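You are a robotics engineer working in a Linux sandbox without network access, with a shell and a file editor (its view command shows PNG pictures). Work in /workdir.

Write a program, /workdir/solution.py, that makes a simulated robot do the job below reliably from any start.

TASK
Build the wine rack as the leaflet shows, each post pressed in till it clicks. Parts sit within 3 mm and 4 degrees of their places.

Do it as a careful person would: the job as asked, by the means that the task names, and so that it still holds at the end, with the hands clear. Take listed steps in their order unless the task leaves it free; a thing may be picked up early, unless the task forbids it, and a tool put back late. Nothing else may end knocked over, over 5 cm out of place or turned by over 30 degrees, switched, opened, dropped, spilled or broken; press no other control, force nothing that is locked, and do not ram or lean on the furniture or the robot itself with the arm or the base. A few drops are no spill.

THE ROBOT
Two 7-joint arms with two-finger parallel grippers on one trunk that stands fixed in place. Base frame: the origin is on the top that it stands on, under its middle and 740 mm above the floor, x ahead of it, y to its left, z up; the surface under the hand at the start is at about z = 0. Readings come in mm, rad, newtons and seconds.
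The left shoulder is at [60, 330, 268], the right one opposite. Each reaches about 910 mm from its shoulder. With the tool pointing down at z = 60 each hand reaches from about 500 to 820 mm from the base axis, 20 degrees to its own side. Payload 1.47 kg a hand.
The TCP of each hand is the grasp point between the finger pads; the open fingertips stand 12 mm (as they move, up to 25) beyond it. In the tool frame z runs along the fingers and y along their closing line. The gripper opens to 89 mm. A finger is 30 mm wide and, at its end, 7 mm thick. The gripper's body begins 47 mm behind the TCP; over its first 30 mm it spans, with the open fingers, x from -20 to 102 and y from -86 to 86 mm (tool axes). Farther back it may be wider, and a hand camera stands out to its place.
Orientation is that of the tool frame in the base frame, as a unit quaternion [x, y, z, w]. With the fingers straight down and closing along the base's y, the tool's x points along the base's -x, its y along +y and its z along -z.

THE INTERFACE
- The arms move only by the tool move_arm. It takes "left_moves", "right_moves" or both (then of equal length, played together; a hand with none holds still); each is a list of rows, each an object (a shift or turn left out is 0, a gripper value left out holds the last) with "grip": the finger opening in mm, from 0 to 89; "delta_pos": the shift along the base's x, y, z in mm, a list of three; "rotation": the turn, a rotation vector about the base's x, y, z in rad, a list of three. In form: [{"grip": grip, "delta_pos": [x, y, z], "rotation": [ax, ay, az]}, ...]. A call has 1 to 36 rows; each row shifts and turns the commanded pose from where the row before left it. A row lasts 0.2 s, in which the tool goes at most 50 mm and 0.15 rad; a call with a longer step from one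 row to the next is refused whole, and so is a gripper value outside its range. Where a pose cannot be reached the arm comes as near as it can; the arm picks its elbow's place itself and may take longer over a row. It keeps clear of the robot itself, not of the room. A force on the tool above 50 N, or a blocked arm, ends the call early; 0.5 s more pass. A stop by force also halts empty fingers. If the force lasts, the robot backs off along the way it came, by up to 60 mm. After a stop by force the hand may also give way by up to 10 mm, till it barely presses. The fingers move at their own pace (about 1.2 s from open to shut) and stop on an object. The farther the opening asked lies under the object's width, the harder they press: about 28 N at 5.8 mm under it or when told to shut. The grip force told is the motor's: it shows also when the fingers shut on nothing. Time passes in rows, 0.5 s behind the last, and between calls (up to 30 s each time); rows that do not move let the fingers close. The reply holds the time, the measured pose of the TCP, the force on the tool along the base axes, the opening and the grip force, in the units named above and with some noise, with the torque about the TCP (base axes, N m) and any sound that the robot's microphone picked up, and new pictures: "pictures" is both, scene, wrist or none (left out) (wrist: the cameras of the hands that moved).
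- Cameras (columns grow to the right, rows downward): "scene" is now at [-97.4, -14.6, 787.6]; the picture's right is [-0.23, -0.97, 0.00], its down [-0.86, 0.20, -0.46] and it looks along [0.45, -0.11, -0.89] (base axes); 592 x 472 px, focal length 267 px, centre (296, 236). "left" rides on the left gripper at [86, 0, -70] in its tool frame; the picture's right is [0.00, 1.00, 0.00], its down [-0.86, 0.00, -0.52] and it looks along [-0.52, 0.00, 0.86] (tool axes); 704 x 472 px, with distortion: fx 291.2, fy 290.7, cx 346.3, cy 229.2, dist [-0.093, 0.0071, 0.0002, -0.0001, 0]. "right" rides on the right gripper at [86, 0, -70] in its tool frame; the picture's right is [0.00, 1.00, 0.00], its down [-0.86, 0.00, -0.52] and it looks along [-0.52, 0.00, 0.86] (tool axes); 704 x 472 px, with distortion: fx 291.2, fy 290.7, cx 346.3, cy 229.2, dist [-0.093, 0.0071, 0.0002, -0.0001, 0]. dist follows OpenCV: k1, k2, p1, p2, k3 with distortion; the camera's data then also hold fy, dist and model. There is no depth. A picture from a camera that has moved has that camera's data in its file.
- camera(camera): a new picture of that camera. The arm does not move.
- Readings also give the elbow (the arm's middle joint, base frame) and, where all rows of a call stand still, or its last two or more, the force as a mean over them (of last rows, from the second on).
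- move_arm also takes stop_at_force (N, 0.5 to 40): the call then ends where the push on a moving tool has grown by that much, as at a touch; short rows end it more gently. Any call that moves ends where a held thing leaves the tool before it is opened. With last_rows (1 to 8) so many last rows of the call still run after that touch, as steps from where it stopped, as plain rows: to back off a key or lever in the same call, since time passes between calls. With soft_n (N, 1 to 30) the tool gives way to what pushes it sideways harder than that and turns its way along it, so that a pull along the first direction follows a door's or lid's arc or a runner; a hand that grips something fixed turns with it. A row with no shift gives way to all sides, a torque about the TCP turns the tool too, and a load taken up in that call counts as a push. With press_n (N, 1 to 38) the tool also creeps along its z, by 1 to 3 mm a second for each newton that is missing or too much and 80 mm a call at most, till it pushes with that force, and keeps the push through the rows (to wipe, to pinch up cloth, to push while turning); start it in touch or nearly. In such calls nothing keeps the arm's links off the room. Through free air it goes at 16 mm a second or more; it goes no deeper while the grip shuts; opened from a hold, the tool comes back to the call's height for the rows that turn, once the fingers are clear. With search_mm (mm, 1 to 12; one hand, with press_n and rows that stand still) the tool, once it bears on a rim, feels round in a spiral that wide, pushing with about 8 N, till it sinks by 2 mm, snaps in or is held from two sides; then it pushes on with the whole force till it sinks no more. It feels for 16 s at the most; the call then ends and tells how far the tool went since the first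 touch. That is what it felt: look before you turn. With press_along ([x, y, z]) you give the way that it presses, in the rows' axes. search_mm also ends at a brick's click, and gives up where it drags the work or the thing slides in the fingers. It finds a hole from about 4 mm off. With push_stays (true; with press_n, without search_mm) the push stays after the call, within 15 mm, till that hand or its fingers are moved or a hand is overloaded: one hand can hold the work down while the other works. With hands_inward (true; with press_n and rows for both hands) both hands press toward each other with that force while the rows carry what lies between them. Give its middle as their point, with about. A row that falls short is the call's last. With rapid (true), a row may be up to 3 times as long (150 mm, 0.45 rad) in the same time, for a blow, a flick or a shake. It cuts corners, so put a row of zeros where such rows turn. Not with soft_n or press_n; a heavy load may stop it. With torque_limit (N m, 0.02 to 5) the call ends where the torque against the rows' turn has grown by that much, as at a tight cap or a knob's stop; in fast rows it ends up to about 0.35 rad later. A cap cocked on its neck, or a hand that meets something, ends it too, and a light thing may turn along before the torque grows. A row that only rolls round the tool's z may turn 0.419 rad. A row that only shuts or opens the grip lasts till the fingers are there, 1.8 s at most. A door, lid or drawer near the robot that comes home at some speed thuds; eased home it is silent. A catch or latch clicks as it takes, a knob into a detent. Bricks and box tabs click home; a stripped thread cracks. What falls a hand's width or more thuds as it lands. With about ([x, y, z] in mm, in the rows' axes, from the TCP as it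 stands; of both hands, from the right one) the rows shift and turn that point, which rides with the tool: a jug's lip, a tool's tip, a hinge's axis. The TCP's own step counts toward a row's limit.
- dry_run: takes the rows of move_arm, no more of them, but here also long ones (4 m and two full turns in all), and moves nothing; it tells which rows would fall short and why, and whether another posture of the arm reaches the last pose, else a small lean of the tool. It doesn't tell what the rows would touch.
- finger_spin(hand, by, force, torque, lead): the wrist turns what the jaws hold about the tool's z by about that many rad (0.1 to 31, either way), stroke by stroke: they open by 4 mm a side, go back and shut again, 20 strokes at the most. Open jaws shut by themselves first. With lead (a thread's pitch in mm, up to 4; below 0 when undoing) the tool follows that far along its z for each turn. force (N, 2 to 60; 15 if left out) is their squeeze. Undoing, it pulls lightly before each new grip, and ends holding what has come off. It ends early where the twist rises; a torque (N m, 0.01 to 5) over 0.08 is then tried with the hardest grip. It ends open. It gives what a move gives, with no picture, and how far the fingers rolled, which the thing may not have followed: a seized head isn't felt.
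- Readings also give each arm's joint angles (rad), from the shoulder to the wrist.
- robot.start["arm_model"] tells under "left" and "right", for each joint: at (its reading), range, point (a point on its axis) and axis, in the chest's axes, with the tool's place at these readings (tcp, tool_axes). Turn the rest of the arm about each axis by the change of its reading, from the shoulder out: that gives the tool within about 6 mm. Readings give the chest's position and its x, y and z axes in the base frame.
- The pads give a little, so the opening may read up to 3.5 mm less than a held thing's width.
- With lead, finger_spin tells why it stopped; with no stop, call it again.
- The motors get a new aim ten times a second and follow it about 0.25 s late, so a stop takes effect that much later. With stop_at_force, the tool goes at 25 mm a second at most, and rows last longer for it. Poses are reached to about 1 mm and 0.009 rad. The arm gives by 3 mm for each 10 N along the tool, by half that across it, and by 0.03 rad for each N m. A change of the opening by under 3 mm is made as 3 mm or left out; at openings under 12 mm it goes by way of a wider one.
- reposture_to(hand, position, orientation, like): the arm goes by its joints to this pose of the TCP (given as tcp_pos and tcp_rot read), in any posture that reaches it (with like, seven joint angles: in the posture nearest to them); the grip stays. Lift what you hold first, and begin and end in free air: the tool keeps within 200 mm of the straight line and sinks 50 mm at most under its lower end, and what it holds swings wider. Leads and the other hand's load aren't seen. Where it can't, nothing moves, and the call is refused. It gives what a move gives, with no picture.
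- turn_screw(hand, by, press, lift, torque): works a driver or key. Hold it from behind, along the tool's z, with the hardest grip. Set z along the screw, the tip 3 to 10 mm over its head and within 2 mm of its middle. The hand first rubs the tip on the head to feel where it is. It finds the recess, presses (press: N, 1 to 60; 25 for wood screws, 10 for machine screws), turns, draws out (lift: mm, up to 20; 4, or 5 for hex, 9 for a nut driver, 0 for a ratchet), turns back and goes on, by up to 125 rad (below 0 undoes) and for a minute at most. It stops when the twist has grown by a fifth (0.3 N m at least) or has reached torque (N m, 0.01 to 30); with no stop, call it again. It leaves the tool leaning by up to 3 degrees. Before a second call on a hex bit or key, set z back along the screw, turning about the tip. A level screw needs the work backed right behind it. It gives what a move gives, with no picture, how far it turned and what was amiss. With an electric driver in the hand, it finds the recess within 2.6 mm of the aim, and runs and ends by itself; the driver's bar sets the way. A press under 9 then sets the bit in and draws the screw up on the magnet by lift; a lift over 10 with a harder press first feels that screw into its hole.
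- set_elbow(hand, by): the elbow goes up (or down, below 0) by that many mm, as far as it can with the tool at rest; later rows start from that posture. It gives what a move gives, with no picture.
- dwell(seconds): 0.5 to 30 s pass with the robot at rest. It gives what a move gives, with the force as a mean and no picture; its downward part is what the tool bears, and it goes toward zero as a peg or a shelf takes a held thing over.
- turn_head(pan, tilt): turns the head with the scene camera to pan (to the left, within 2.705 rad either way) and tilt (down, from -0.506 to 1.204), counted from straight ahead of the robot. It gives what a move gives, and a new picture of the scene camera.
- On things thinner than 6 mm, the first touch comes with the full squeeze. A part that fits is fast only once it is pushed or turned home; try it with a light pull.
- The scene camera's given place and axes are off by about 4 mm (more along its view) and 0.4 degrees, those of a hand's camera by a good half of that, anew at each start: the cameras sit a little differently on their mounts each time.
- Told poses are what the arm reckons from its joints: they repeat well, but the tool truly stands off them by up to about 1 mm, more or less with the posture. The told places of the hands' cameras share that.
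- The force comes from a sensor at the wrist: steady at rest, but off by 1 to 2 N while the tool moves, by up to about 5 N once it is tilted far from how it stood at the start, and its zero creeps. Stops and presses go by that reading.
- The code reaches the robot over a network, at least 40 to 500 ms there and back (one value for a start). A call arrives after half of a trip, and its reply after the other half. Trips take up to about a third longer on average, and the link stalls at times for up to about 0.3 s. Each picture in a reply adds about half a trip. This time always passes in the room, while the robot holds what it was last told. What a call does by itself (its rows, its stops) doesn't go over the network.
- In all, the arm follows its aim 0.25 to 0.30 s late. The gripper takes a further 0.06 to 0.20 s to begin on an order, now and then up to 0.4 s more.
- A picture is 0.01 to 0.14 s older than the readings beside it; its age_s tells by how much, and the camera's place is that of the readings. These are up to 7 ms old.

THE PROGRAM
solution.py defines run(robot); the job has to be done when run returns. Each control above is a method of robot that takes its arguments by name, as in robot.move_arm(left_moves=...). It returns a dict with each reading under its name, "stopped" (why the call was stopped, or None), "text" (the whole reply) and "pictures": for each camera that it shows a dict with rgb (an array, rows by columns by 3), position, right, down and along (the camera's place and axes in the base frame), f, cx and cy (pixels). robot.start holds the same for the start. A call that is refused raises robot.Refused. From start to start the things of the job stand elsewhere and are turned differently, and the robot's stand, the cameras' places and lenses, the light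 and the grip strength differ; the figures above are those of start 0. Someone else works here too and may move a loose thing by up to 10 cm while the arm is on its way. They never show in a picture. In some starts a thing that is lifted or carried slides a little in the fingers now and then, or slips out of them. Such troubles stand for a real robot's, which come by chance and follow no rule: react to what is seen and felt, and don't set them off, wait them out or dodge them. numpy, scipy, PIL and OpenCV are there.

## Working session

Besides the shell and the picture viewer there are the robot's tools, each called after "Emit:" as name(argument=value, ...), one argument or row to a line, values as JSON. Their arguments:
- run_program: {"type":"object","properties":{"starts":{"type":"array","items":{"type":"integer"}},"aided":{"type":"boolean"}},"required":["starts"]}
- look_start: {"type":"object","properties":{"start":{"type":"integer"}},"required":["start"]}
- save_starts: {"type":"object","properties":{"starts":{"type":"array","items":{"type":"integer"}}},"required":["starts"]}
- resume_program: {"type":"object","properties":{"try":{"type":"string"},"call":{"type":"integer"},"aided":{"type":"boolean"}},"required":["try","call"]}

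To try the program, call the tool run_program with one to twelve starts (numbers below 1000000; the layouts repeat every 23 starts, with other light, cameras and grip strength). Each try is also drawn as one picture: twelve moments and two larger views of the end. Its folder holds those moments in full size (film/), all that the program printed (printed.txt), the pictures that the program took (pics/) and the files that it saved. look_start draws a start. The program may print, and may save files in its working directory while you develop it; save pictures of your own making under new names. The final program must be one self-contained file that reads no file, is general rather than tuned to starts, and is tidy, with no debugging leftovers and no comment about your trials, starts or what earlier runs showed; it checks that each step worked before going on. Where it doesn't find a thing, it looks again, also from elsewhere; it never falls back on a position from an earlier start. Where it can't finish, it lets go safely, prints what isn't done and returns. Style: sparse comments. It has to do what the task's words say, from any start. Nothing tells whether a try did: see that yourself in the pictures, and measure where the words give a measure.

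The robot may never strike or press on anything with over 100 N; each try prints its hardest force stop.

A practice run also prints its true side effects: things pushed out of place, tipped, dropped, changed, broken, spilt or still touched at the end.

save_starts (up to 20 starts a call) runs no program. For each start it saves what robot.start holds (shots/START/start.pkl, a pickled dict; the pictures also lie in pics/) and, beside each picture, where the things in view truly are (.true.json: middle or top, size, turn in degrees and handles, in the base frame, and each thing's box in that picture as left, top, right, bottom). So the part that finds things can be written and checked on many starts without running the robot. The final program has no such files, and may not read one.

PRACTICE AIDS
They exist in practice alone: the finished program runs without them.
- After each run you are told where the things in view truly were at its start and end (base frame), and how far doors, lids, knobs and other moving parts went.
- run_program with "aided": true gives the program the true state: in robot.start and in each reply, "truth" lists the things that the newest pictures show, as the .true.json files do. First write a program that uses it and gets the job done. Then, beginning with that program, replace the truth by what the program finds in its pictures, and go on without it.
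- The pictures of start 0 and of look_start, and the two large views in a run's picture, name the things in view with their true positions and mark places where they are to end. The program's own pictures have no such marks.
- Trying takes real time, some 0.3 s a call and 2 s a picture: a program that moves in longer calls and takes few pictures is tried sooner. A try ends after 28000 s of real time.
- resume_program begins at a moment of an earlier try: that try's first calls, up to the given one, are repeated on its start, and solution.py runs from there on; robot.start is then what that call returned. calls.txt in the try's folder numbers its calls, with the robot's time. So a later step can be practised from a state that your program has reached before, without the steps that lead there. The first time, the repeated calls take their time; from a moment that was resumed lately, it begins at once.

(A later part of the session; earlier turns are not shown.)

```bash
cd /workdir; cat src/h_plan.py
```

```text
from g_lookout import *  # DEV


# ---------------------------------------------------------------- choosing parts, hands and grasps

HOVER, DRAG = 110.0, 120.0
LIFTS = (HOVER, 170, 230)
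DOWNWARD = turn(EY, np.pi)
Grasp = collections.namedtuple("Grasp", "pose width cost")
Hold = collections.namedtuple("Hold", "arm grasp tool opening posture cost")


@functools.cache
def symmetries(kind):
    count = 12 if kind == "post" else 2
    return np.array([turn(EZ, 2 * np.pi * k / count) for k in range(count)])


@functools.cache
def grasps(kind):
    """Tool poses in the part's frame, but for its symmetries, the handiest first."""
    found = []
    if kind == "post":
        for (height, extra), pitch in itertools.product(((20, 0), (8, 1), (-20, 2)), range(-180, 180, 15)):
            for back in (0, 19) if 25 < abs(pitch) < 155 else (0,):
                pose = frame(height * EZ) @ turn(EY, math.radians(pitch)) @ DOWNWARD @ frame(-back * EZ)
                found.append(Grasp(pose, WIDTH, extra + abs(pitch) / 9 + (pitch > 0) / 4 + back / 40))
    else:
        height, middle = (18.0, BAR_MIDDLE) if kind == "top bar" else (RAIL_HEIGHT, 0)
        alongs = (0, 25, -25, 45, -45) if kind == "top bar" else (0, 25, -25, 55, -55, 90, -90)
        for along, roll, pitch in itertools.product(alongs, range(4), (0, 15, -15, 30, -30, 45, -45, 60, -60)):
            width, depth = (height, WIDTH) if roll % 2 else (WIDTH, height)
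            for short in (-3, 6, 11) if kind == "top bar" else (6, 13):
                angle = math.radians(pitch)
                centre = depth / 2 - short - 25 * math.cos(angle) - 15 * abs(math.sin(angle))
                pose = (frame([along, 0, middle]) @ turn(EX, roll * np.pi / 2) @ frame(-centre * EZ)
                        @ turn(EY, angle) @ DOWNWARD)
                found.append(Grasp(pose, width, (along / 40) ** 2 + abs(pitch) / 15 + short / 8 + (depth - short < 10) + 0.5))
    own, usable = SHAPES[kind].solids, []
    for grasp in found:
        before_camera = clearance(placed(grasp.pose, box(EYE, [1, 1, 1])[None])[None], own, 45)[0]
        if before_camera > 25 and clearance(placed(grasp.pose, gripper_solids(grasp.width + 3))[None], own)[0] > 0.5:
            usable.append(grasp._replace(cost=grasp.cost + (45 - before_camera) / 5))
    return sorted(usable, key=lambda grasp: grasp.cost)


def way_out(tool):
    """Upward as far as that goes without a finger crossing the part."""
    return unit(EZ - tool[..., :3, 1] * tool[..., 2, 1, None])


def closing_hand(width, opening):
    return np.concatenate([gripper_solids(opening), gripper_solids(width)[:6]])


def elbow_room(tools, hand, obstacles):
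    """The least gap round the hand on its way down to each of these poses."""
    room, out = np.full(len(tools), 10.0), way_out(tools)
    for height in (0, 25, 55, *LIFTS):
        open_ = room > 0
        moved = tools[open_]
        moved[:, :3, 3] += height * out[open_]
        room[open_] = np.minimum(room[open_], clearance(placed(moved, hand), obstacles, 10))
    return room


class Planner(Lookout):
    def __init__(self, robot):
        super().__init__(robot)
        self.grudges = collections.Counter()

    def hold(self, arm, kind, pose, grasp, without=(), tilt=0.65, onward=None):
        """The cheapest way for this hand to be at this grasp of a part in this pose, if there is one."""
        tools = pose @ symmetries(kind) @ grasp.pose
        tools = tools[(tools[:, 2, 2] < 0.1) & (np.abs(tools[:, 2, 1]) < tilt)]
        if not len(tools):
            return None
        obstacles = self.obstacles(arm, without, parked=True)
        costs, openings = np.full(len(tools), np.inf), np.zeros(len(tools))
        for spare in (22, 13, 7):
            todo = costs > (22 - spare) / 10
            room = elbow_room(tools[todo], closing_hand(grasp.width, grasp.width + spare), obstacles)
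            cost = np.full(len(tools), np.inf)
            cost[todo] = np.where(room > 2.5, (10 - room) / 6 + (22 - spare) / 10, np.inf)
            openings[cost < costs], costs = grasp.width + spare, np.minimum(cost, costs)
        holds = []
        for tool, opening, cost in zip(tools, openings, costs):
            if np.isfinite(cost):
                path = [shifted(tool, height * way_out(tool)) for height in np.linspace(HOVER, 0, 4)]
                path += [] if onward is None else [shifted(tool, share * onward) for share in (0.3, 0.6, 1)]
                if clearance(placed(np.array(path), gripper_solids(grasp.width)), obstacles).min() < 2.5:
                    continue
                posture, effort = arm.stance(path, gripper_solids(opening), obstacles)
                if posture is not None:
                    holds.append(Hold(arm, grasp, tool, opening, posture, cost + effort))
        return min(holds, key=lambda hold: hold.cost, default=None)

    def seat_hold(self, arm, kind, seat, grasp, without=()):
        return self.hold(arm, kind, seat, grasp, without, tilt=0.12)

    def preference(self, part, arm):
        """Parts that hem in a rail come first."""
        rails = [rail.solids for rail in self.loose() if rail.kind in RAILS and rail is not part]
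        hems = 70 - clearance(part.solids[None], np.concatenate([NO_SOLIDS, *rails]), 70)[0]
        return self.grudges[part, arm] - hems / 15 + 1.5 * (not self.other(arm).is_parked())

    def turn_of(self, part):
        """What lies on or by the rack is taken first; of each kind of rail the outermost is kept for the top."""
        middle = np.mean([other.first_seen[1] for other in self.parts])
        peers = [other for other in self.parts if other.kind == part.kind]
        outermost = max(peers, key=lambda other: (other.catches is False, abs(other.first_seen[1] - middle)))
        return (self.grudges[part] // 3 + (part.kind in RAILS and part is outermost)
                - self.on_rack(part) - 2 * (self.off_base(part.position) < 45))

    def plan_fetch(self, parts, seat):
        """One of these parts and a hold on it from which it can be seated, directly or by way of the other hand."""
        liking = {(part, arm): self.preference(part, arm) for part in parts for arm in self.arms}
        return self.plan_direct(parts[0].kind, seat, parts, liking) or self.plan_relay(parts[0].kind, seat, liking)

    def plan_drag(self, part):
        """A fingertip hold on top of a part, and a free way to draw it off from the rack, lengthwise if that can be."""
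        others, (low, high) = np.concatenate([self.solids([part]), self.scenery, POLE]), self.table
        length, off = part.pose[:3, part.shape.half.argmax()], part.position - self.rack[0].position
        ways = [DRAG * rotvec(EZ * k * np.pi / 6) @ unit(length * [1, 1, 0]) for k in range(12)]
        ways = [way for way in sorted(ways, key=lambda way: -abs(way @ length) - way @ unit(off) / 10)
                if np.linalg.norm(off + way) > np.linalg.norm(off) + 30
                and (np.abs((part.position + way)[:2] - (low + high) / 2) < (high - low) / 2 - 60).all()
                and all(sunk(part.shape, shifted(part.pose, share * way), others) < 4 for share in (0.2, 0.4, 0.7, 1))]
        tops = [part.pose[:3, :3] @ point for point, normal in part.shape.skin if part.pose[2, :3] @ normal > 0.6]
        leans = [*self.random.permutation([0.25, -0.25, 0.5, -0.5]), 0.8]
        tries = ((way, top) for way in ways for top in sorted(tops, key=lambda top: np.linalg.norm(top + way / 8) - top[2])[::3])
        for (way, top), pitch, arm in itertools.product(tries, leans, self.arms):
            corner = Grasp(turn(EY, pitch) @ DOWNWARD @ frame([15 * np.sign(pitch), 0, -fingertip(0)]), 0, 0)
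            hold = self.hold(arm, "post", frame(part.position + top), corner, [part], onward=way)
            if hold:
                return hold, way
        return None

    def plan_direct(self, kind, seat, parts, liking):
        best, least = None, np.inf
        for grasp, arm in itertools.product(grasps(kind), self.arms):
            takers = [part for part in parts if grasp.cost + liking[part, arm] + 3 < least]
            put = takers and self.seat_hold(arm, kind, seat, grasp, parts)
            for part in takers if put else ():
                cost = grasp.cost + liking[part, arm] + put.cost + self.grudges[part, arm, id(grasp)]
                take = cost + 1.5 < least and self.hold(arm, kind, part.pose, grasp, [part])
                if take and cost + take.cost < least:
                    best, least = (part, take), cost + take.cost
        return best

    def plan_relay(self, kind, seat, liking):
        takes = []
        for grasp in grasps(kind):
            off_middle = abs(grasp.pose[:3, 3] @ (EZ if kind == "post" else EX))
            for part, arm in liking if off_middle > 15 and len(takes) < 12 else ():
                take = self.hold(arm, kind, part.pose, grasp, [part])
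                if take:
                    takes.append((take.cost + grasp.cost / 2 + liking[part, arm] + self.grudges[part, arm, id(grasp)], part, take))
        for _, part, take in sorted(takes, key=lambda option: option[0]):
            if self.plan_meeting(take.arm, part, take.grasp, seat):
                return part, take
        return None

    def plan_meeting(self, giver, part, given, seat):
        """Holds in mid-air for both hands, the taker's being one from which the part can be seated."""
        taker, kind, tries = self.other(giver), part.kind, 0
        giving = np.concatenate([placed(given.pose @ frame(-back * EZ), closing_hand(given.width, given.width + 22))
                                 for back in (0, 30)])
        for grasp in grasps(kind):
            poses = symmetries(kind) @ grasp.pose
            hand = closing_hand(grasp.width, grasp.width + 22)
            room = np.min([clearance(placed(poses @ frame(-back * EZ), hand), giving, 12) for back in (0, 30, 70)], 0)
            if room.max() < 6 or not self.seat_hold(taker, kind, seat, grasp, [part]):
                continue
            for pose in poses[room >= 6][np.argsort(-room[room >= 6])[:3]]:
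                meeting = self.meeting_place(giver, part, given, Grasp(pose, grasp.width, grasp.cost))
                if meeting:
                    return meeting
            tries += 1
            if tries > 5:
                break
        return None

    def meeting_place(self, giver, part, given, taken):
        arms, both = (giver, self.other(giver)), (given, taken)
        turns = Rotation.random(600, random_state=self.random).as_matrix()
        fit = sum((turns @ grasp.pose[:3, 2]) @ [0.2, -arm.side, -0.5] for arm, grasp in zip(arms, both))
        spots = lattice([280, 380, 470], np.arange(-280, 281, 70), [200, 290, 400])
        near_rack = np.maximum(330 - np.linalg.norm((spots - self.rack[0].position)[:, :2], axis=1), 0)
        spot_costs = near_rack / 60 + spots[:, 2] / 150 + np.abs(spots[:, 1]) / 250
        options = sorted((spot_cost - 2 * fit[k], tuple(spot), k) for spot, spot_cost in zip(spots, spot_costs)
                         for k in np.argsort(-fit)[:10])
        obstacles = [np.concatenate([self.obstacles(arm, [part], parked=True), grown(self.other(arm).sweep, 25), slab_below(FLOOR + 30)])
                     for arm in arms]
        meetings = []
        for cost, spot, k in options[:300]:
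            pose, holds = frame(spot, turns[k]), []
            for arm, grasp, around in zip(arms, both, obstacles):
                path = pose @ grasp.pose @ np.array([frame(-back * EZ) for back in (70, 35, 0)])
                hand = gripper_solids(grasp.width + 22)
                if clearance(np.concatenate([placed(path, hand), placed(np.array([pose] * 3), part.shape.solids)], 1), around).min() < 25:
                    break
                posture, effort = arm.stance(path, hand, around)
                if posture is None:
                    break
                holds.append(Hold(arm, grasp, path[-1], grasp.width + 22, posture, effort))
            if len(holds) == 2 and clearance(giver.solids(holds[0].posture)[None, :12], arms[1].solids(holds[1].posture))[0] >= 30:
                meetings.append((cost + holds[0].cost + holds[1].cost, holds))
            if len(meetings) == 8:
                break
        return min(meetings, key=lambda meeting: meeting[0])[1] if meetings else None
```

```bash
cd /workdir; wc -l runs/040_start245/calls.txt; head -5 runs/040_start245/calls.txt; grep -n -i "stop\|refus" runs/040_start245/calls.txt | tail -40 | cut -c1-220; ls runs/040_start245/pics | grep png | tail -60 | tr '\n' ' '; cat tmp/mont.py; cat tmp/w1.py; cat tmp/meas.py
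```

```text
663 runs/040_start245/calls.txt
1 1.4 s move_arm
2 2.2 s move_arm
3 4.3 s reposture_to
4 5.5 s reposture_to
5 6.4 s move_arm
345_left.png 350_left.png 363_right.png 365_right.png 370_right.png 375_right.png 378_right.png 384_right.png 389_right.png 391_right.png 396_right.png 400_right.png 402_right.png 415_left.png 417_left.png 423_left.png 427_left.png 429_left.png 438_left.png 440_left.png 446_left.png 451_left.png 453_left.png 458_left.png 464_right.png 466_right.png 472_right.png 476_right.png 478_right.png 483_right.png 489_left.png 491_left.png 495_left.png 499_left.png 501_left.png 503_left.png 508_left.png 510_left.png 516_left.png 519_left.png 522_left.png 531_left.png 555_left.png 557_left.png 562_left.png 577_left.png 579_left.png 584_left.png 588_left.png 599_right.png 604_right.png 618_right.png 634_right.png 652_right.png 678_left.png 680_left.png 685_left.png 690_left.png 692_left.png 700_left.png import sys
from PIL import Image, ImageDraw
import os
def mont(files,out,cols=2,scale=1.0,rot=True):
    ims=[]
    for f in files:
        im=Image.open(f).convert('RGB')
        if rot and ('left' in os.path.basename(f) or 'right' in os.path.basename(f)): im=im.rotate(180)
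        im=im.resize((int(im.width*scale),int(im.height*scale)),Image.LANCZOS)
        ImageDraw.Draw(im).text((3,3),os.path.basename(f),fill=(255,255,0))
        ims.append(im)
    w=max(i.width for i in ims);h=max(i.height for i in ims)
    rows=(len(ims)+cols-1)//cols
    M=Image.new('RGB',(w*min(cols,len(ims)),h*rows))
    for k,im in enumerate(ims): M.paste(im,((k%cols)*w,(k//cols)*h))
    M.save(out)
if __name__=='__main__':
    mont(sys.argv[3:],'/workdir/tmp/m.png',int(sys.argv[1]),float(sys.argv[2]))
from fake import *
import g_lookout; from g_lookout import *
g_lookout.report=c_search.report; g_lookout.show=show
MOUNT=frame(EYE,Rotation.from_matrix(np.array([[0,1,0],[-.857,0,-.515],[-.515,0,.857]]).T).as_matrix())
S0=shots('037_start211')[0]; m=S0['meta']
MOUNT=inverse(S0['pose'])@frame(m['position'],Rotation.from_matrix(np.array([m['right'],m['down'],m['along']]).T).as_matrix())
LEN={}
def pv(run,name,opening=89):
    p=f'/workdir/runs/{run}/pics/{name}'; j=json.load(open(p+'.json')); j['rgb']=np.array(Image.open(p+'.png').convert('RGB'))
    told=frame(j['position'],Rotation.from_matrix(np.array([j['right'],j['down'],j['along']]).T).as_matrix())
    return View(j,LEN.setdefault(name.split('_')[1],Lens()),told@inverse(MOUNT),opening)
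def names(run): return sorted([os.path.basename(p)[:-4] for p in glob.glob(f'/workdir/runs/{run}/pics/*.png') if not os.path.basename(p).startswith('000')],key=lambda n:int(n.split('_')[0]))
if __name__=='__main__':
    run='038_start221'; VERB[0]=False
    V=[pv(run,n) for n in names(run)[:12]]
    L=Lookout(Fake(221%23)); L.take_stock(V); print(L.missing())
    pickle.dump(({h:(l.error,l.white) for h,l in LEN.items()},[(p.kind,p.pose) for p in L.parts],L.table,L.scenery),open('w221.pkl','wb'))
import sys,numpy as np
for line in sys.stdin:
    if not line.strip(): continue
    s,rest=line.split(':'); P=[list(map(float,p.split())) for p in rest.split(';')]
    bx,by,_,a=P[0]; c,si=np.cos(np.radians(a)),np.sin(np.radians(a)); worst=0; wa=0; sides=[]
    for k,p in enumerate(P[1:]):
        dx,dy=p[0]-bx,p[1]-by; u,v=c*dx+si*dy,-si*dx+c*dy
        if k<6: w=(0,65,(40,142,244)); sides.append(int(np.sign(v))*(1 if k%2 else -1))
        elif k<8: w=(110,0,(264,))
        else: w=(110,65,(91,193))
        worst=max(worst,np.linalg.norm([abs(u)-w[0],abs(v)-w[1],min(abs(p[2]-z) for z in w[2])]))
        if k<8: wa=max(wa,abs((p[3]-a+90)%180-90))
    print(s,'parts',len(P)-1,'worst %.1f mm %.0f deg'%(worst,wa),'sides ok' if len(set(sides))==1 else 'SIDES')
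```

```bash
cd /workdir; cat src/f_rig.py; cat src/z_dev.py; cat b.sh x.sh
```

```text
from e_arm import *  # DEV


# ---------------------------------------------------------------- the robot and what it knows of the table

class Setback(Exception):
    """A step did not go as planned."""


FLOOR = 45.0
UNSURVEYED = np.array([span((530, 1200), (-900, 900), (0, 420)), slab_below(150)[0]])


class Rig:
    def __init__(self, robot):
        self.robot = robot
        self.arms = [Arm(name, robot.start) for name in HANDS]
        self.parts, self.scenery = [], UNSURVEYED
        self.random = np.random.default_rng(0)
        self.sounds, self.lost, self.clues = [], [], []
        self.rack_in_doubt = self.fell_short = False

    def lose(self, part):
        if part in self.parts:
            self.parts.remove(part)
            self.lost.append(part)
            self.clues.append(part.position)

    def other(self, arm):
        return self.arms[arm is self.arms[0]]

    def busy_arm(self):
        return next((arm for arm in self.arms if arm.held), None)

    def solids(self, without=()):
        """The solids of all parts that no hand holds."""
        skip = [*without, *(arm.held for arm in self.arms)]
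        return np.concatenate([NO_SOLIDS] + [part.solids for part in self.parts if part not in skip])

    def obstacles(self, arm, without=(), parked=False):
        return np.concatenate([self.solids(without), self.scenery, POLE, slab_below(0), self.other(arm).berth(parked)])

    def call(self, control, **arguments):
        reply = getattr(self.robot, control)(**arguments)
        trace(control, arguments, reply)  # DEV
        self.text = [l for l in reply["text"].split("\n") if not l.startswith(("left_", "right_", "chest", "head", "clock", "left joints", "right joints"))]  # DEV
        self.listen(reply)
        self.fell_short = "out of reach" in reply["text"]
        for arm in self.arms:
            arm.read(reply)
            if reply["stopped"] or self.fell_short or "press_n" in arguments:
                arm.aim, arm.landings = arm.pose, 1
        for arm in self.arms:
            if arm.held and arm.opening < 14:
                part, arm.held, self.rack_in_doubt = arm.held, None, True
                self.lose(part)
                raise Setback(f"the {part.kind} slipped out of the {arm.name} hand")
        if reply["stopped"] and (control == "reposture_to" or "blocked" in reply["stopped"]):
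            self.rack_in_doubt = True
            raise Setback("an arm met something on its way")
        return reply

    def listen(self, reply):
        self.sounds += [line[6:].strip() for line in reply["text"].splitlines() if line.startswith("heard:")]

    def rows(self, arm, rows, **options):
        return self.call("move_arm", **{arm.name + "_moves": rows}, **options)

    def move(self, arm, goal, pace=40.0, **options):
        """A straight move of the tool at `pace` mm a row; tells whether a touch stopped it."""
        shift, spin = step_between(arm.aim, goal)
        count = min(math.ceil(max(np.linalg.norm(shift) / pace, np.linalg.norm(spin) / 0.12, 1)), 36)
        arm.aim = goal
        reply = self.rows(arm, [{"delta_pos": (shift / count).tolist(), "rotation": (spin / count).tolist()}] * count, **options)
        if not reply["stopped"] and not self.fell_short and np.linalg.norm(arm.force) < 7:
            arm.landed(goal)
        return bool(reply["stopped"])

    def reach(self, arm, goal, pace=25.0, within=1.0):
        """A straight move through free air that has to arrive."""
        for _ in range(4):
            if self.move(arm, goal, pace) or self.fell_short:
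                arm.shun(arm.q)
                raise Setback(f"the {arm.name} arm was held up")
            shift, spin = gap_between(arm.pose, goal)
            if shift < within and spin < within / 80:
                return
        if gap_between(arm.pose, goal)[0] > within + 2:
            raise Setback(f"the {arm.name} arm fell short")

    def grip(self, arm, opening):
        self.rows(arm, [{"grip": float(opening)}])

    def swing(self, arm, via):
        """Follows one straight line in joint space; tells whether the robot kept to it."""
        share, refusals = 1, 0
        while share > 0.2 and refusals < 6:
            step = arm.q + share * (arm.stride(via) - arm.q)
            pose = arm.kin.forward(step)
            try:
                self.call("reposture_to", hand=arm.name, position=pose[:3, 3].tolist(), like=step.tolist(),
                          orientation=Rotation.from_matrix(pose[:3, :3]).as_quat().tolist())
            except self.robot.Refused as refusal:
                report("   REFUSED", show(pose), step, arm.q, refusal)  # DEV
                share, refusals = share / 2, refusals + 1
                continue
            share, arm.landings = 1, 2
            arm.landed(pose)
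            if np.abs(arm.q - step).max() > 0.3:
                return False
            if np.allclose(step, via):
                return True
        return False

    def find_way(self, arm, posture):
        """Takes the arm by its joints to the posture, around everything that is known; tells whether it got there."""
        groups = [np.concatenate([self.solids(), self.scenery, POLE, slab_below(0)]), self.other(arm).berth(), slab_below(FLOOR)]
        for attempt in range(6):
            way = arm.route(posture, groups, self.random, direct=attempt in (0, 1))
            if way is None:
                break
            if all(self.swing(arm, via) for via in way):
                return True
            if gap_between(arm.pose, arm.kin.forward(posture))[0] < 5 and np.abs(arm.q - posture).max() < 0.6:
                return True
        arm.shun(posture)
        return False

    def travel(self, arm, posture):
        if not self.find_way(arm, posture):
            raise Setback(f"the {arm.name} arm found no free way")

    def go_to(self, arm, poses):
        """Travels to the handiest of these tool poses; tells whether any was in reach."""
        obstacles, hand = self.obstacles(arm), arm.hand()
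        poses = np.array(poses)
        poses = poses[clearance(placed(poses, hand), obstacles) > 15]
        stances = [arm.stance([pose], hand, obstacles) for pose in poses]
        posture, _ = min(stances, key=lambda stance: stance[1], default=(None, np.inf))
        return posture is not None and self.find_way(arm, posture)

    def park(self, arm):
        if not arm.is_parked():
            self.travel(arm, arm.rest())

    def look(self, arm):
        reply = self.robot.camera(camera=arm.name)
        self.listen(reply)
        picture = reply["pictures"][arm.name]
        view = View(picture, arm.lens, arm.pose, arm.opening)
        view.blockers = np.concatenate([arm.solids()[:11], self.other(arm).solids(), POLE])
        keep_picture(self, arm, picture, view, reply)  # DEV
        return view
import pickle, time  # DEV
np.set_printoptions(precision=2, suppress=True, linewidth=200)  # DEV
SHOTS, CALLS, T0, TRACE = [], [0], time.time(), open("trace.txt", "w")  # DEV


def trace(control, arguments, reply):  # DEV
    CALLS[0] += 1  # DEV
    h = arguments.get("hand") or ("left" if "left_moves" in arguments else "right")  # DEV
    rows = arguments.get(h + "_moves", [])  # DEV
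    opts = {k: v for k, v in arguments.items() if k not in ("hand", "position", "orientation", "like", "left_moves", "right_moves")}  # DEV
    extra = [l for l in reply["text"].split("\n") if not l.startswith(("left_", "right_", "chest", "head", "clock", "left joints", "right joints"))]  # DEV
    what = "rep dq %.2f" % np.abs(np.array(arguments["like"]) - reply[h + "_joint angles"]).max() if "like" in arguments else "%d rows %s %s" % (len(rows), np.round(np.sum([r.get("delta_pos", [0, 0, 0]) for r in rows], 0), 1), rows[0].get("grip", "") if rows else "")  # DEV
    TRACE.write("   #%d t=%.0f/%.0f %s %s %s -> %s F%s w%.1f %s" % (CALLS[0], reply["clock"], time.time() - T0, h, what, opts or "", reply[h + "_tcp_pos"], reply[h + "_force"], reply[h + "_gripper_width"], extra or "") + "\n"); TRACE.flush()  # DEV


def keep_picture(rig, arm, picture, view, reply):  # DEV
    CALLS[0] += 1  # DEV
    meta = {k: v for k, v in picture.items() if k != "rgb"}  # DEV
    view.number = CALLS[0]  # DEV
    SHOTS.append(dict(n=CALLS[0], truth=reply.get("truth"), hand=arm.name, meta=meta, pose=arm.pose, opening=arm.opening, blockers=view.blockers, error=arm.lens.error, white=arm.lens.white, grasp=arm.grasp.pose if arm.held else None, parts=[(p.kind, p.pose, p is arm.held) for p in rig.parts]))  # DEV
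    pickle.dump(SHOTS, open("shots.pkl", "wb"))  # DEV


def show(T):  # DEV
    return np.r_[T[:3, 3], np.degrees(Rotation.from_matrix(T[:3, :3]).as_euler("ZYX"))]  # DEV


def report(*words):  # DEV
    TRACE.write(" ".join(str(round(w, 2) if isinstance(w, float) else w) for w in words) + "\n"); TRACE.flush()  # DEV
#!/bin/sh
cd /workdir && python tmp/build.py $1 src/a_geom.py src/b_shapes.py src/c_vision.py src/c_search.py src/d_kin.py src/e_arm.py src/f_rig.py src/g_lookout.py src/h_plan.py src/z_dev.py src/i_build.py && python -m py_compile solution.py && wc -l solution.py
#!/bin/sh
cd /workdir && python tmp/build.py src/a_geom.py src/b_shapes.py src/c_vision.py src/c_search.py src/d_kin.py src/e_arm.py src/f_rig.py src/g_lookout.py src/h_plan.py src/z_dev.py src/i_build.py $1 && python -m py_compile solution.py
```

```bash
cd /workdir; P=runs/040_start245/pics; python tmp/mont.py 3 0.75 $P/577_left.png $P/579_left.png $P/584_left.png $P/588_left.png $P/599_right.png $P/604_right.png $P/618_right.png $P/634_right.png $P/652_right.png $P/678_left.png $P/680_left.png $P/685_left.png; sed -n 470,663p runs/040_start245/calls.txt | awk '{printf "%s:%s:%s ", $1,$2,substr($4,1,3)}'
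```

```text
470:643.6:mov 471:644.8:mov 472:646.2:mov 473:646.3:cam 474:648.7:rep 475:649.9:mov 476:650.0:cam 477:651.2:mov 478:651.3:cam 479:652.3:mov 480:654.7:mov 481:672.0:mov 482:674.2:mov 483:675.2:mov 484:676.2:mov 485:677.9:mov 486:679.1:mov 487:679.2:cam 488:681.0:rep 489:682.4:mov 490:683.8:mov 491:686.1:mov 492:688.4:mov 493:689.4:mov 494:690.6:mov 495:692.0:mov 496:693.5:rep 497:695.2:mov 498:696.6:mov 499:699.0:mov 500:701.0:mov 501:702.0:mov 502:703.3:mov 503:704.9:mov 504:724.5:mov 505:725.7:rep 506:728.2:rep 507:730.7:rep 508:732.3:mov 509:732.4:cam 510:733.9:mov 511:734.0:cam 512:735.8:mov 513:737.5:mov 514:738.7:mov 515:740.1:mov 516:740.2:cam 517:743.2:mov 518:746.1:mov 519:749.1:mov 520:752.9:rep 521:756.4:rep 522:757.8:mov 523:759.8:mov 524:761.0:mov 525:762.4:mov 526:783.7:mov 527:786.6:rep 528:789.5:rep 529:790.4:mov 530:790.5:cam 531:792.0:mov 532:792.1:cam 533:793.9:mov 534:795.3:mov 535:796.5:mov 536:797.9:mov 537:798.0:cam 538:802.3:rep 539:804.1:rep 540:805.5:mov 541:805.5:cam 542:806.5:mov 543:809.0:rep 544:811.5:rep 545:812.3:mov 546:814.9:mov 547:816.4:mov 548:817.8:mov 549:819.4:mov 550:821.6:rep 551:823.2:rep 552:823.3:cam 553:824.9:mov 554:832.2:rep 555:833.4:mov 556:833.5:cam 557:835.8:mov 558:837.4:rep 559:839.0:rep 560:840.1:rep 561:841.1:mov 562:843.7:mov 563:845.3:mov 564:846.8:mov 565:848.6:rep 566:850.3:rep 567:853.3:rep 568:859.4:rep 569:860.6:mov 570:860.7:cam 571:862.4:mov 572:864.5:rep 573:865.9:rep 574:867.8:rep 575:868.8:mov 576:871.4:mov 577:872.8:mov 578:874.2:mov 579:879.2:mov 580:880.9:mov 581:882.3:rep 582:884.1:rep 583:890.3:rep 584:891.5:mov 585:891.6:cam 586:892.5:mov 587:894.0:rep 588:896.3:rep 589:897.4:rep 590:899.0:mov 591:901.6:mov 592:903.0:mov 593:904.5:mov 594:906.9:rep 595:909.1:rep 596:910.5:rep 597:911.9:rep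 598:917.3:rep 599:918.5:mov 600:918.6:cam 601:920.3:mov 602:922.8:rep 603:925.1:rep 604:927.0:rep 605:927.9:mov 606:930.5:mov 607:932.0:mov 608:933.4:mov 609:939.2:rep 610:941.1:rep 611:943.9:rep 612:945.0:rep 613:946.4:mov 614:948.6:mov 615:950.0:mov 616:951.2:mov 617:952.9:rep 618:955.2:rep 619:957.5:rep 620:958.3:mov 621:961.0:rep 622:963.5:rep 623:966.0:rep 624:966.8:mov 625:967.0:cam 626:968.5:mov 627:968.6:cam 628:970.5:mov 629:971.9:mov 630:973.2:mov 631:974.7:mov 632:974.8:cam 633:976.5:rep 634:979.1:rep 635:980.3:mov 636:980.4:cam 637:981.6:mov 638:981.7:cam 639:982.7:mov 640:985.4:mov 641:987.4:mov 642:988.5:mov 643:989.5:mov 644:990.7:mov 645:991.9:mov 646:992.0:cam 647:993.7:rep 648:995.1:mov 649:996.5:mov 650:998.9:mov 651:1000.9:mov 652:1002.0:mov 653:1003.2:mov 654:1004.6:mov 655:1006.2:rep 656:1007.9:mov 657:1009.3:mov 658:1011.6:mov 659:1013.4:mov 660:1014.4:mov 661:1015.7:mov 662:1017.3:mov 663:1019.6:rep 
```

View /workdir/tmp/m.png

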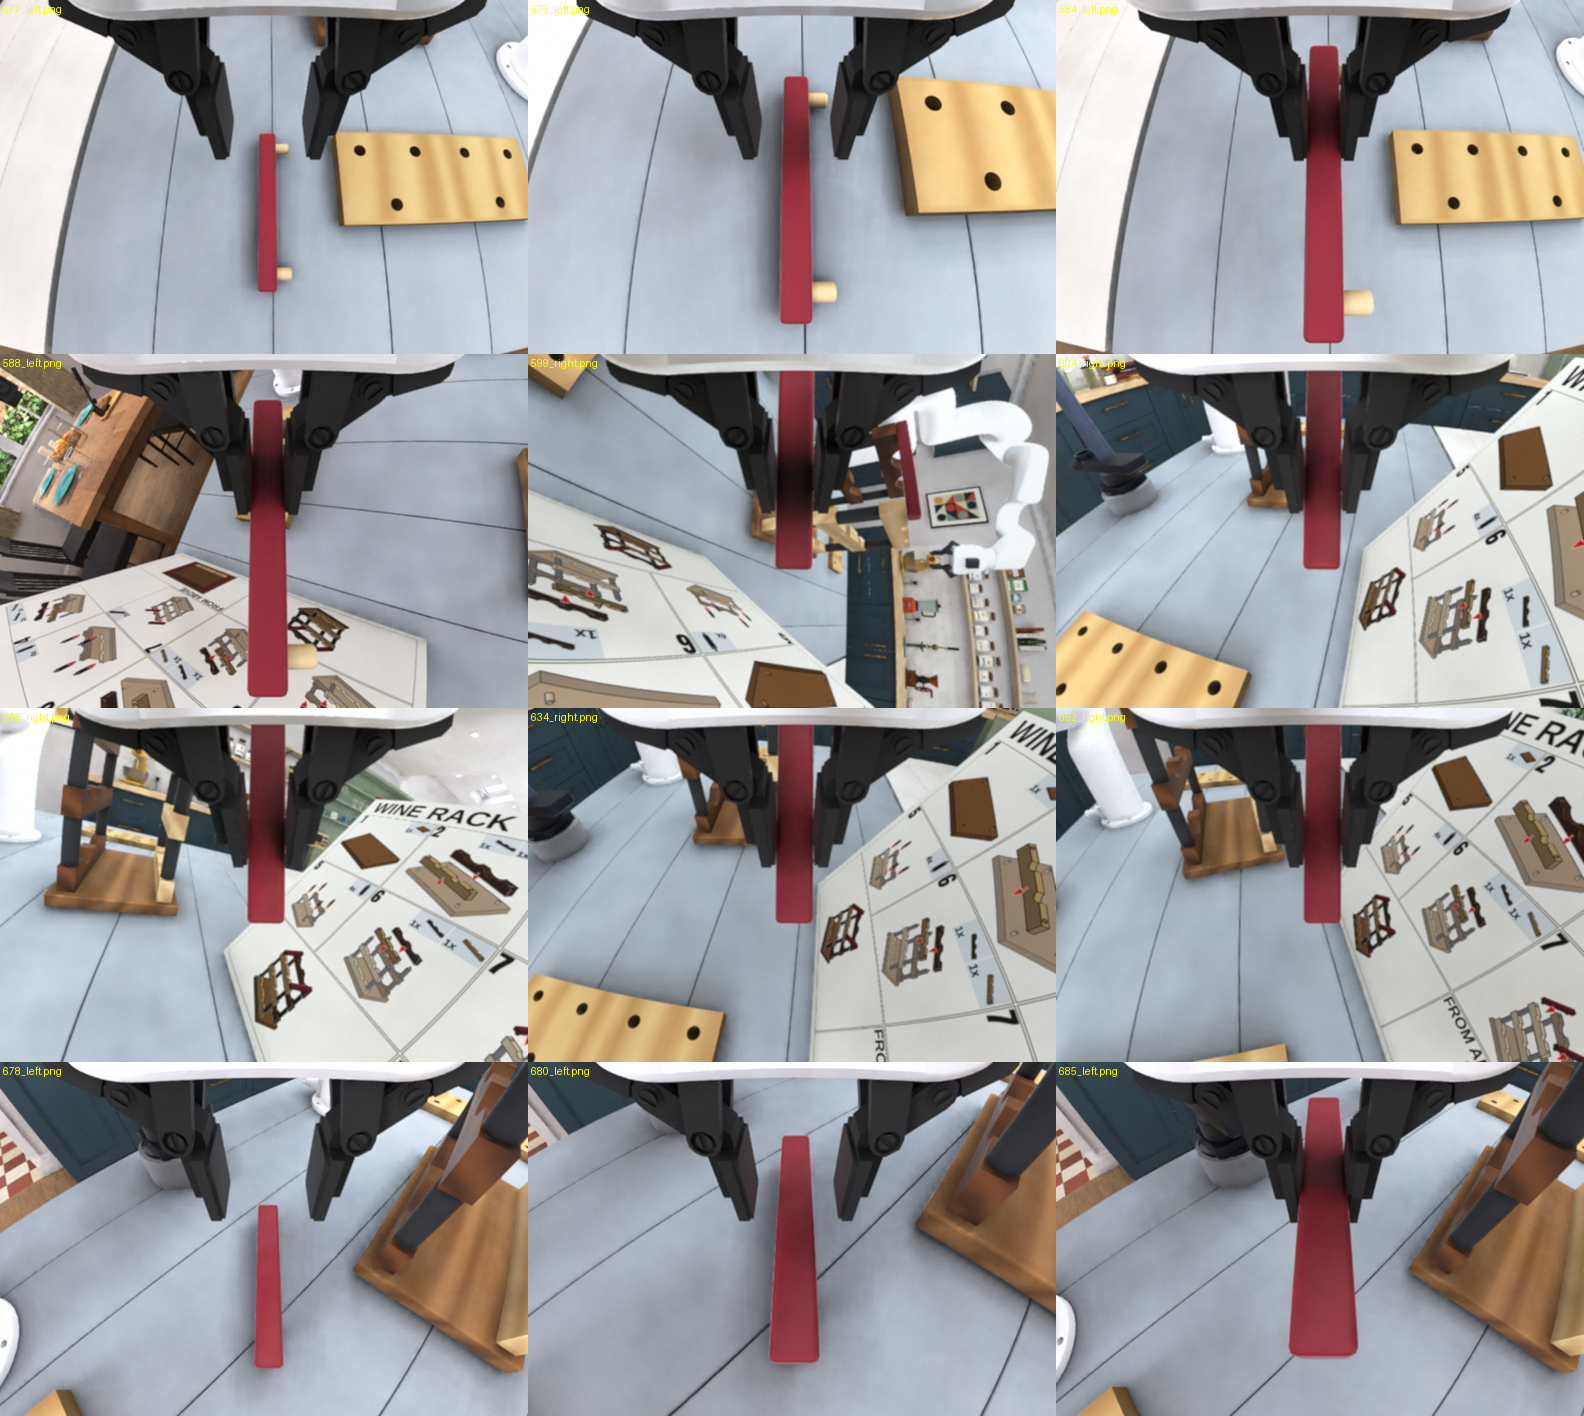

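```bash
cd /workdir; P=runs/040_start245/pics; python tmp/mont.py 3 0.75 $P/489_left.png $P/491_left.png $P/495_left.png $P/499_left.png $P/501_left.png $P/503_left.png $P/508_left.png $P/510_left.png $P/516_left.png $P/555_left.png $P/557_left.png $P/562_left.png
```

```text
(no output)
```

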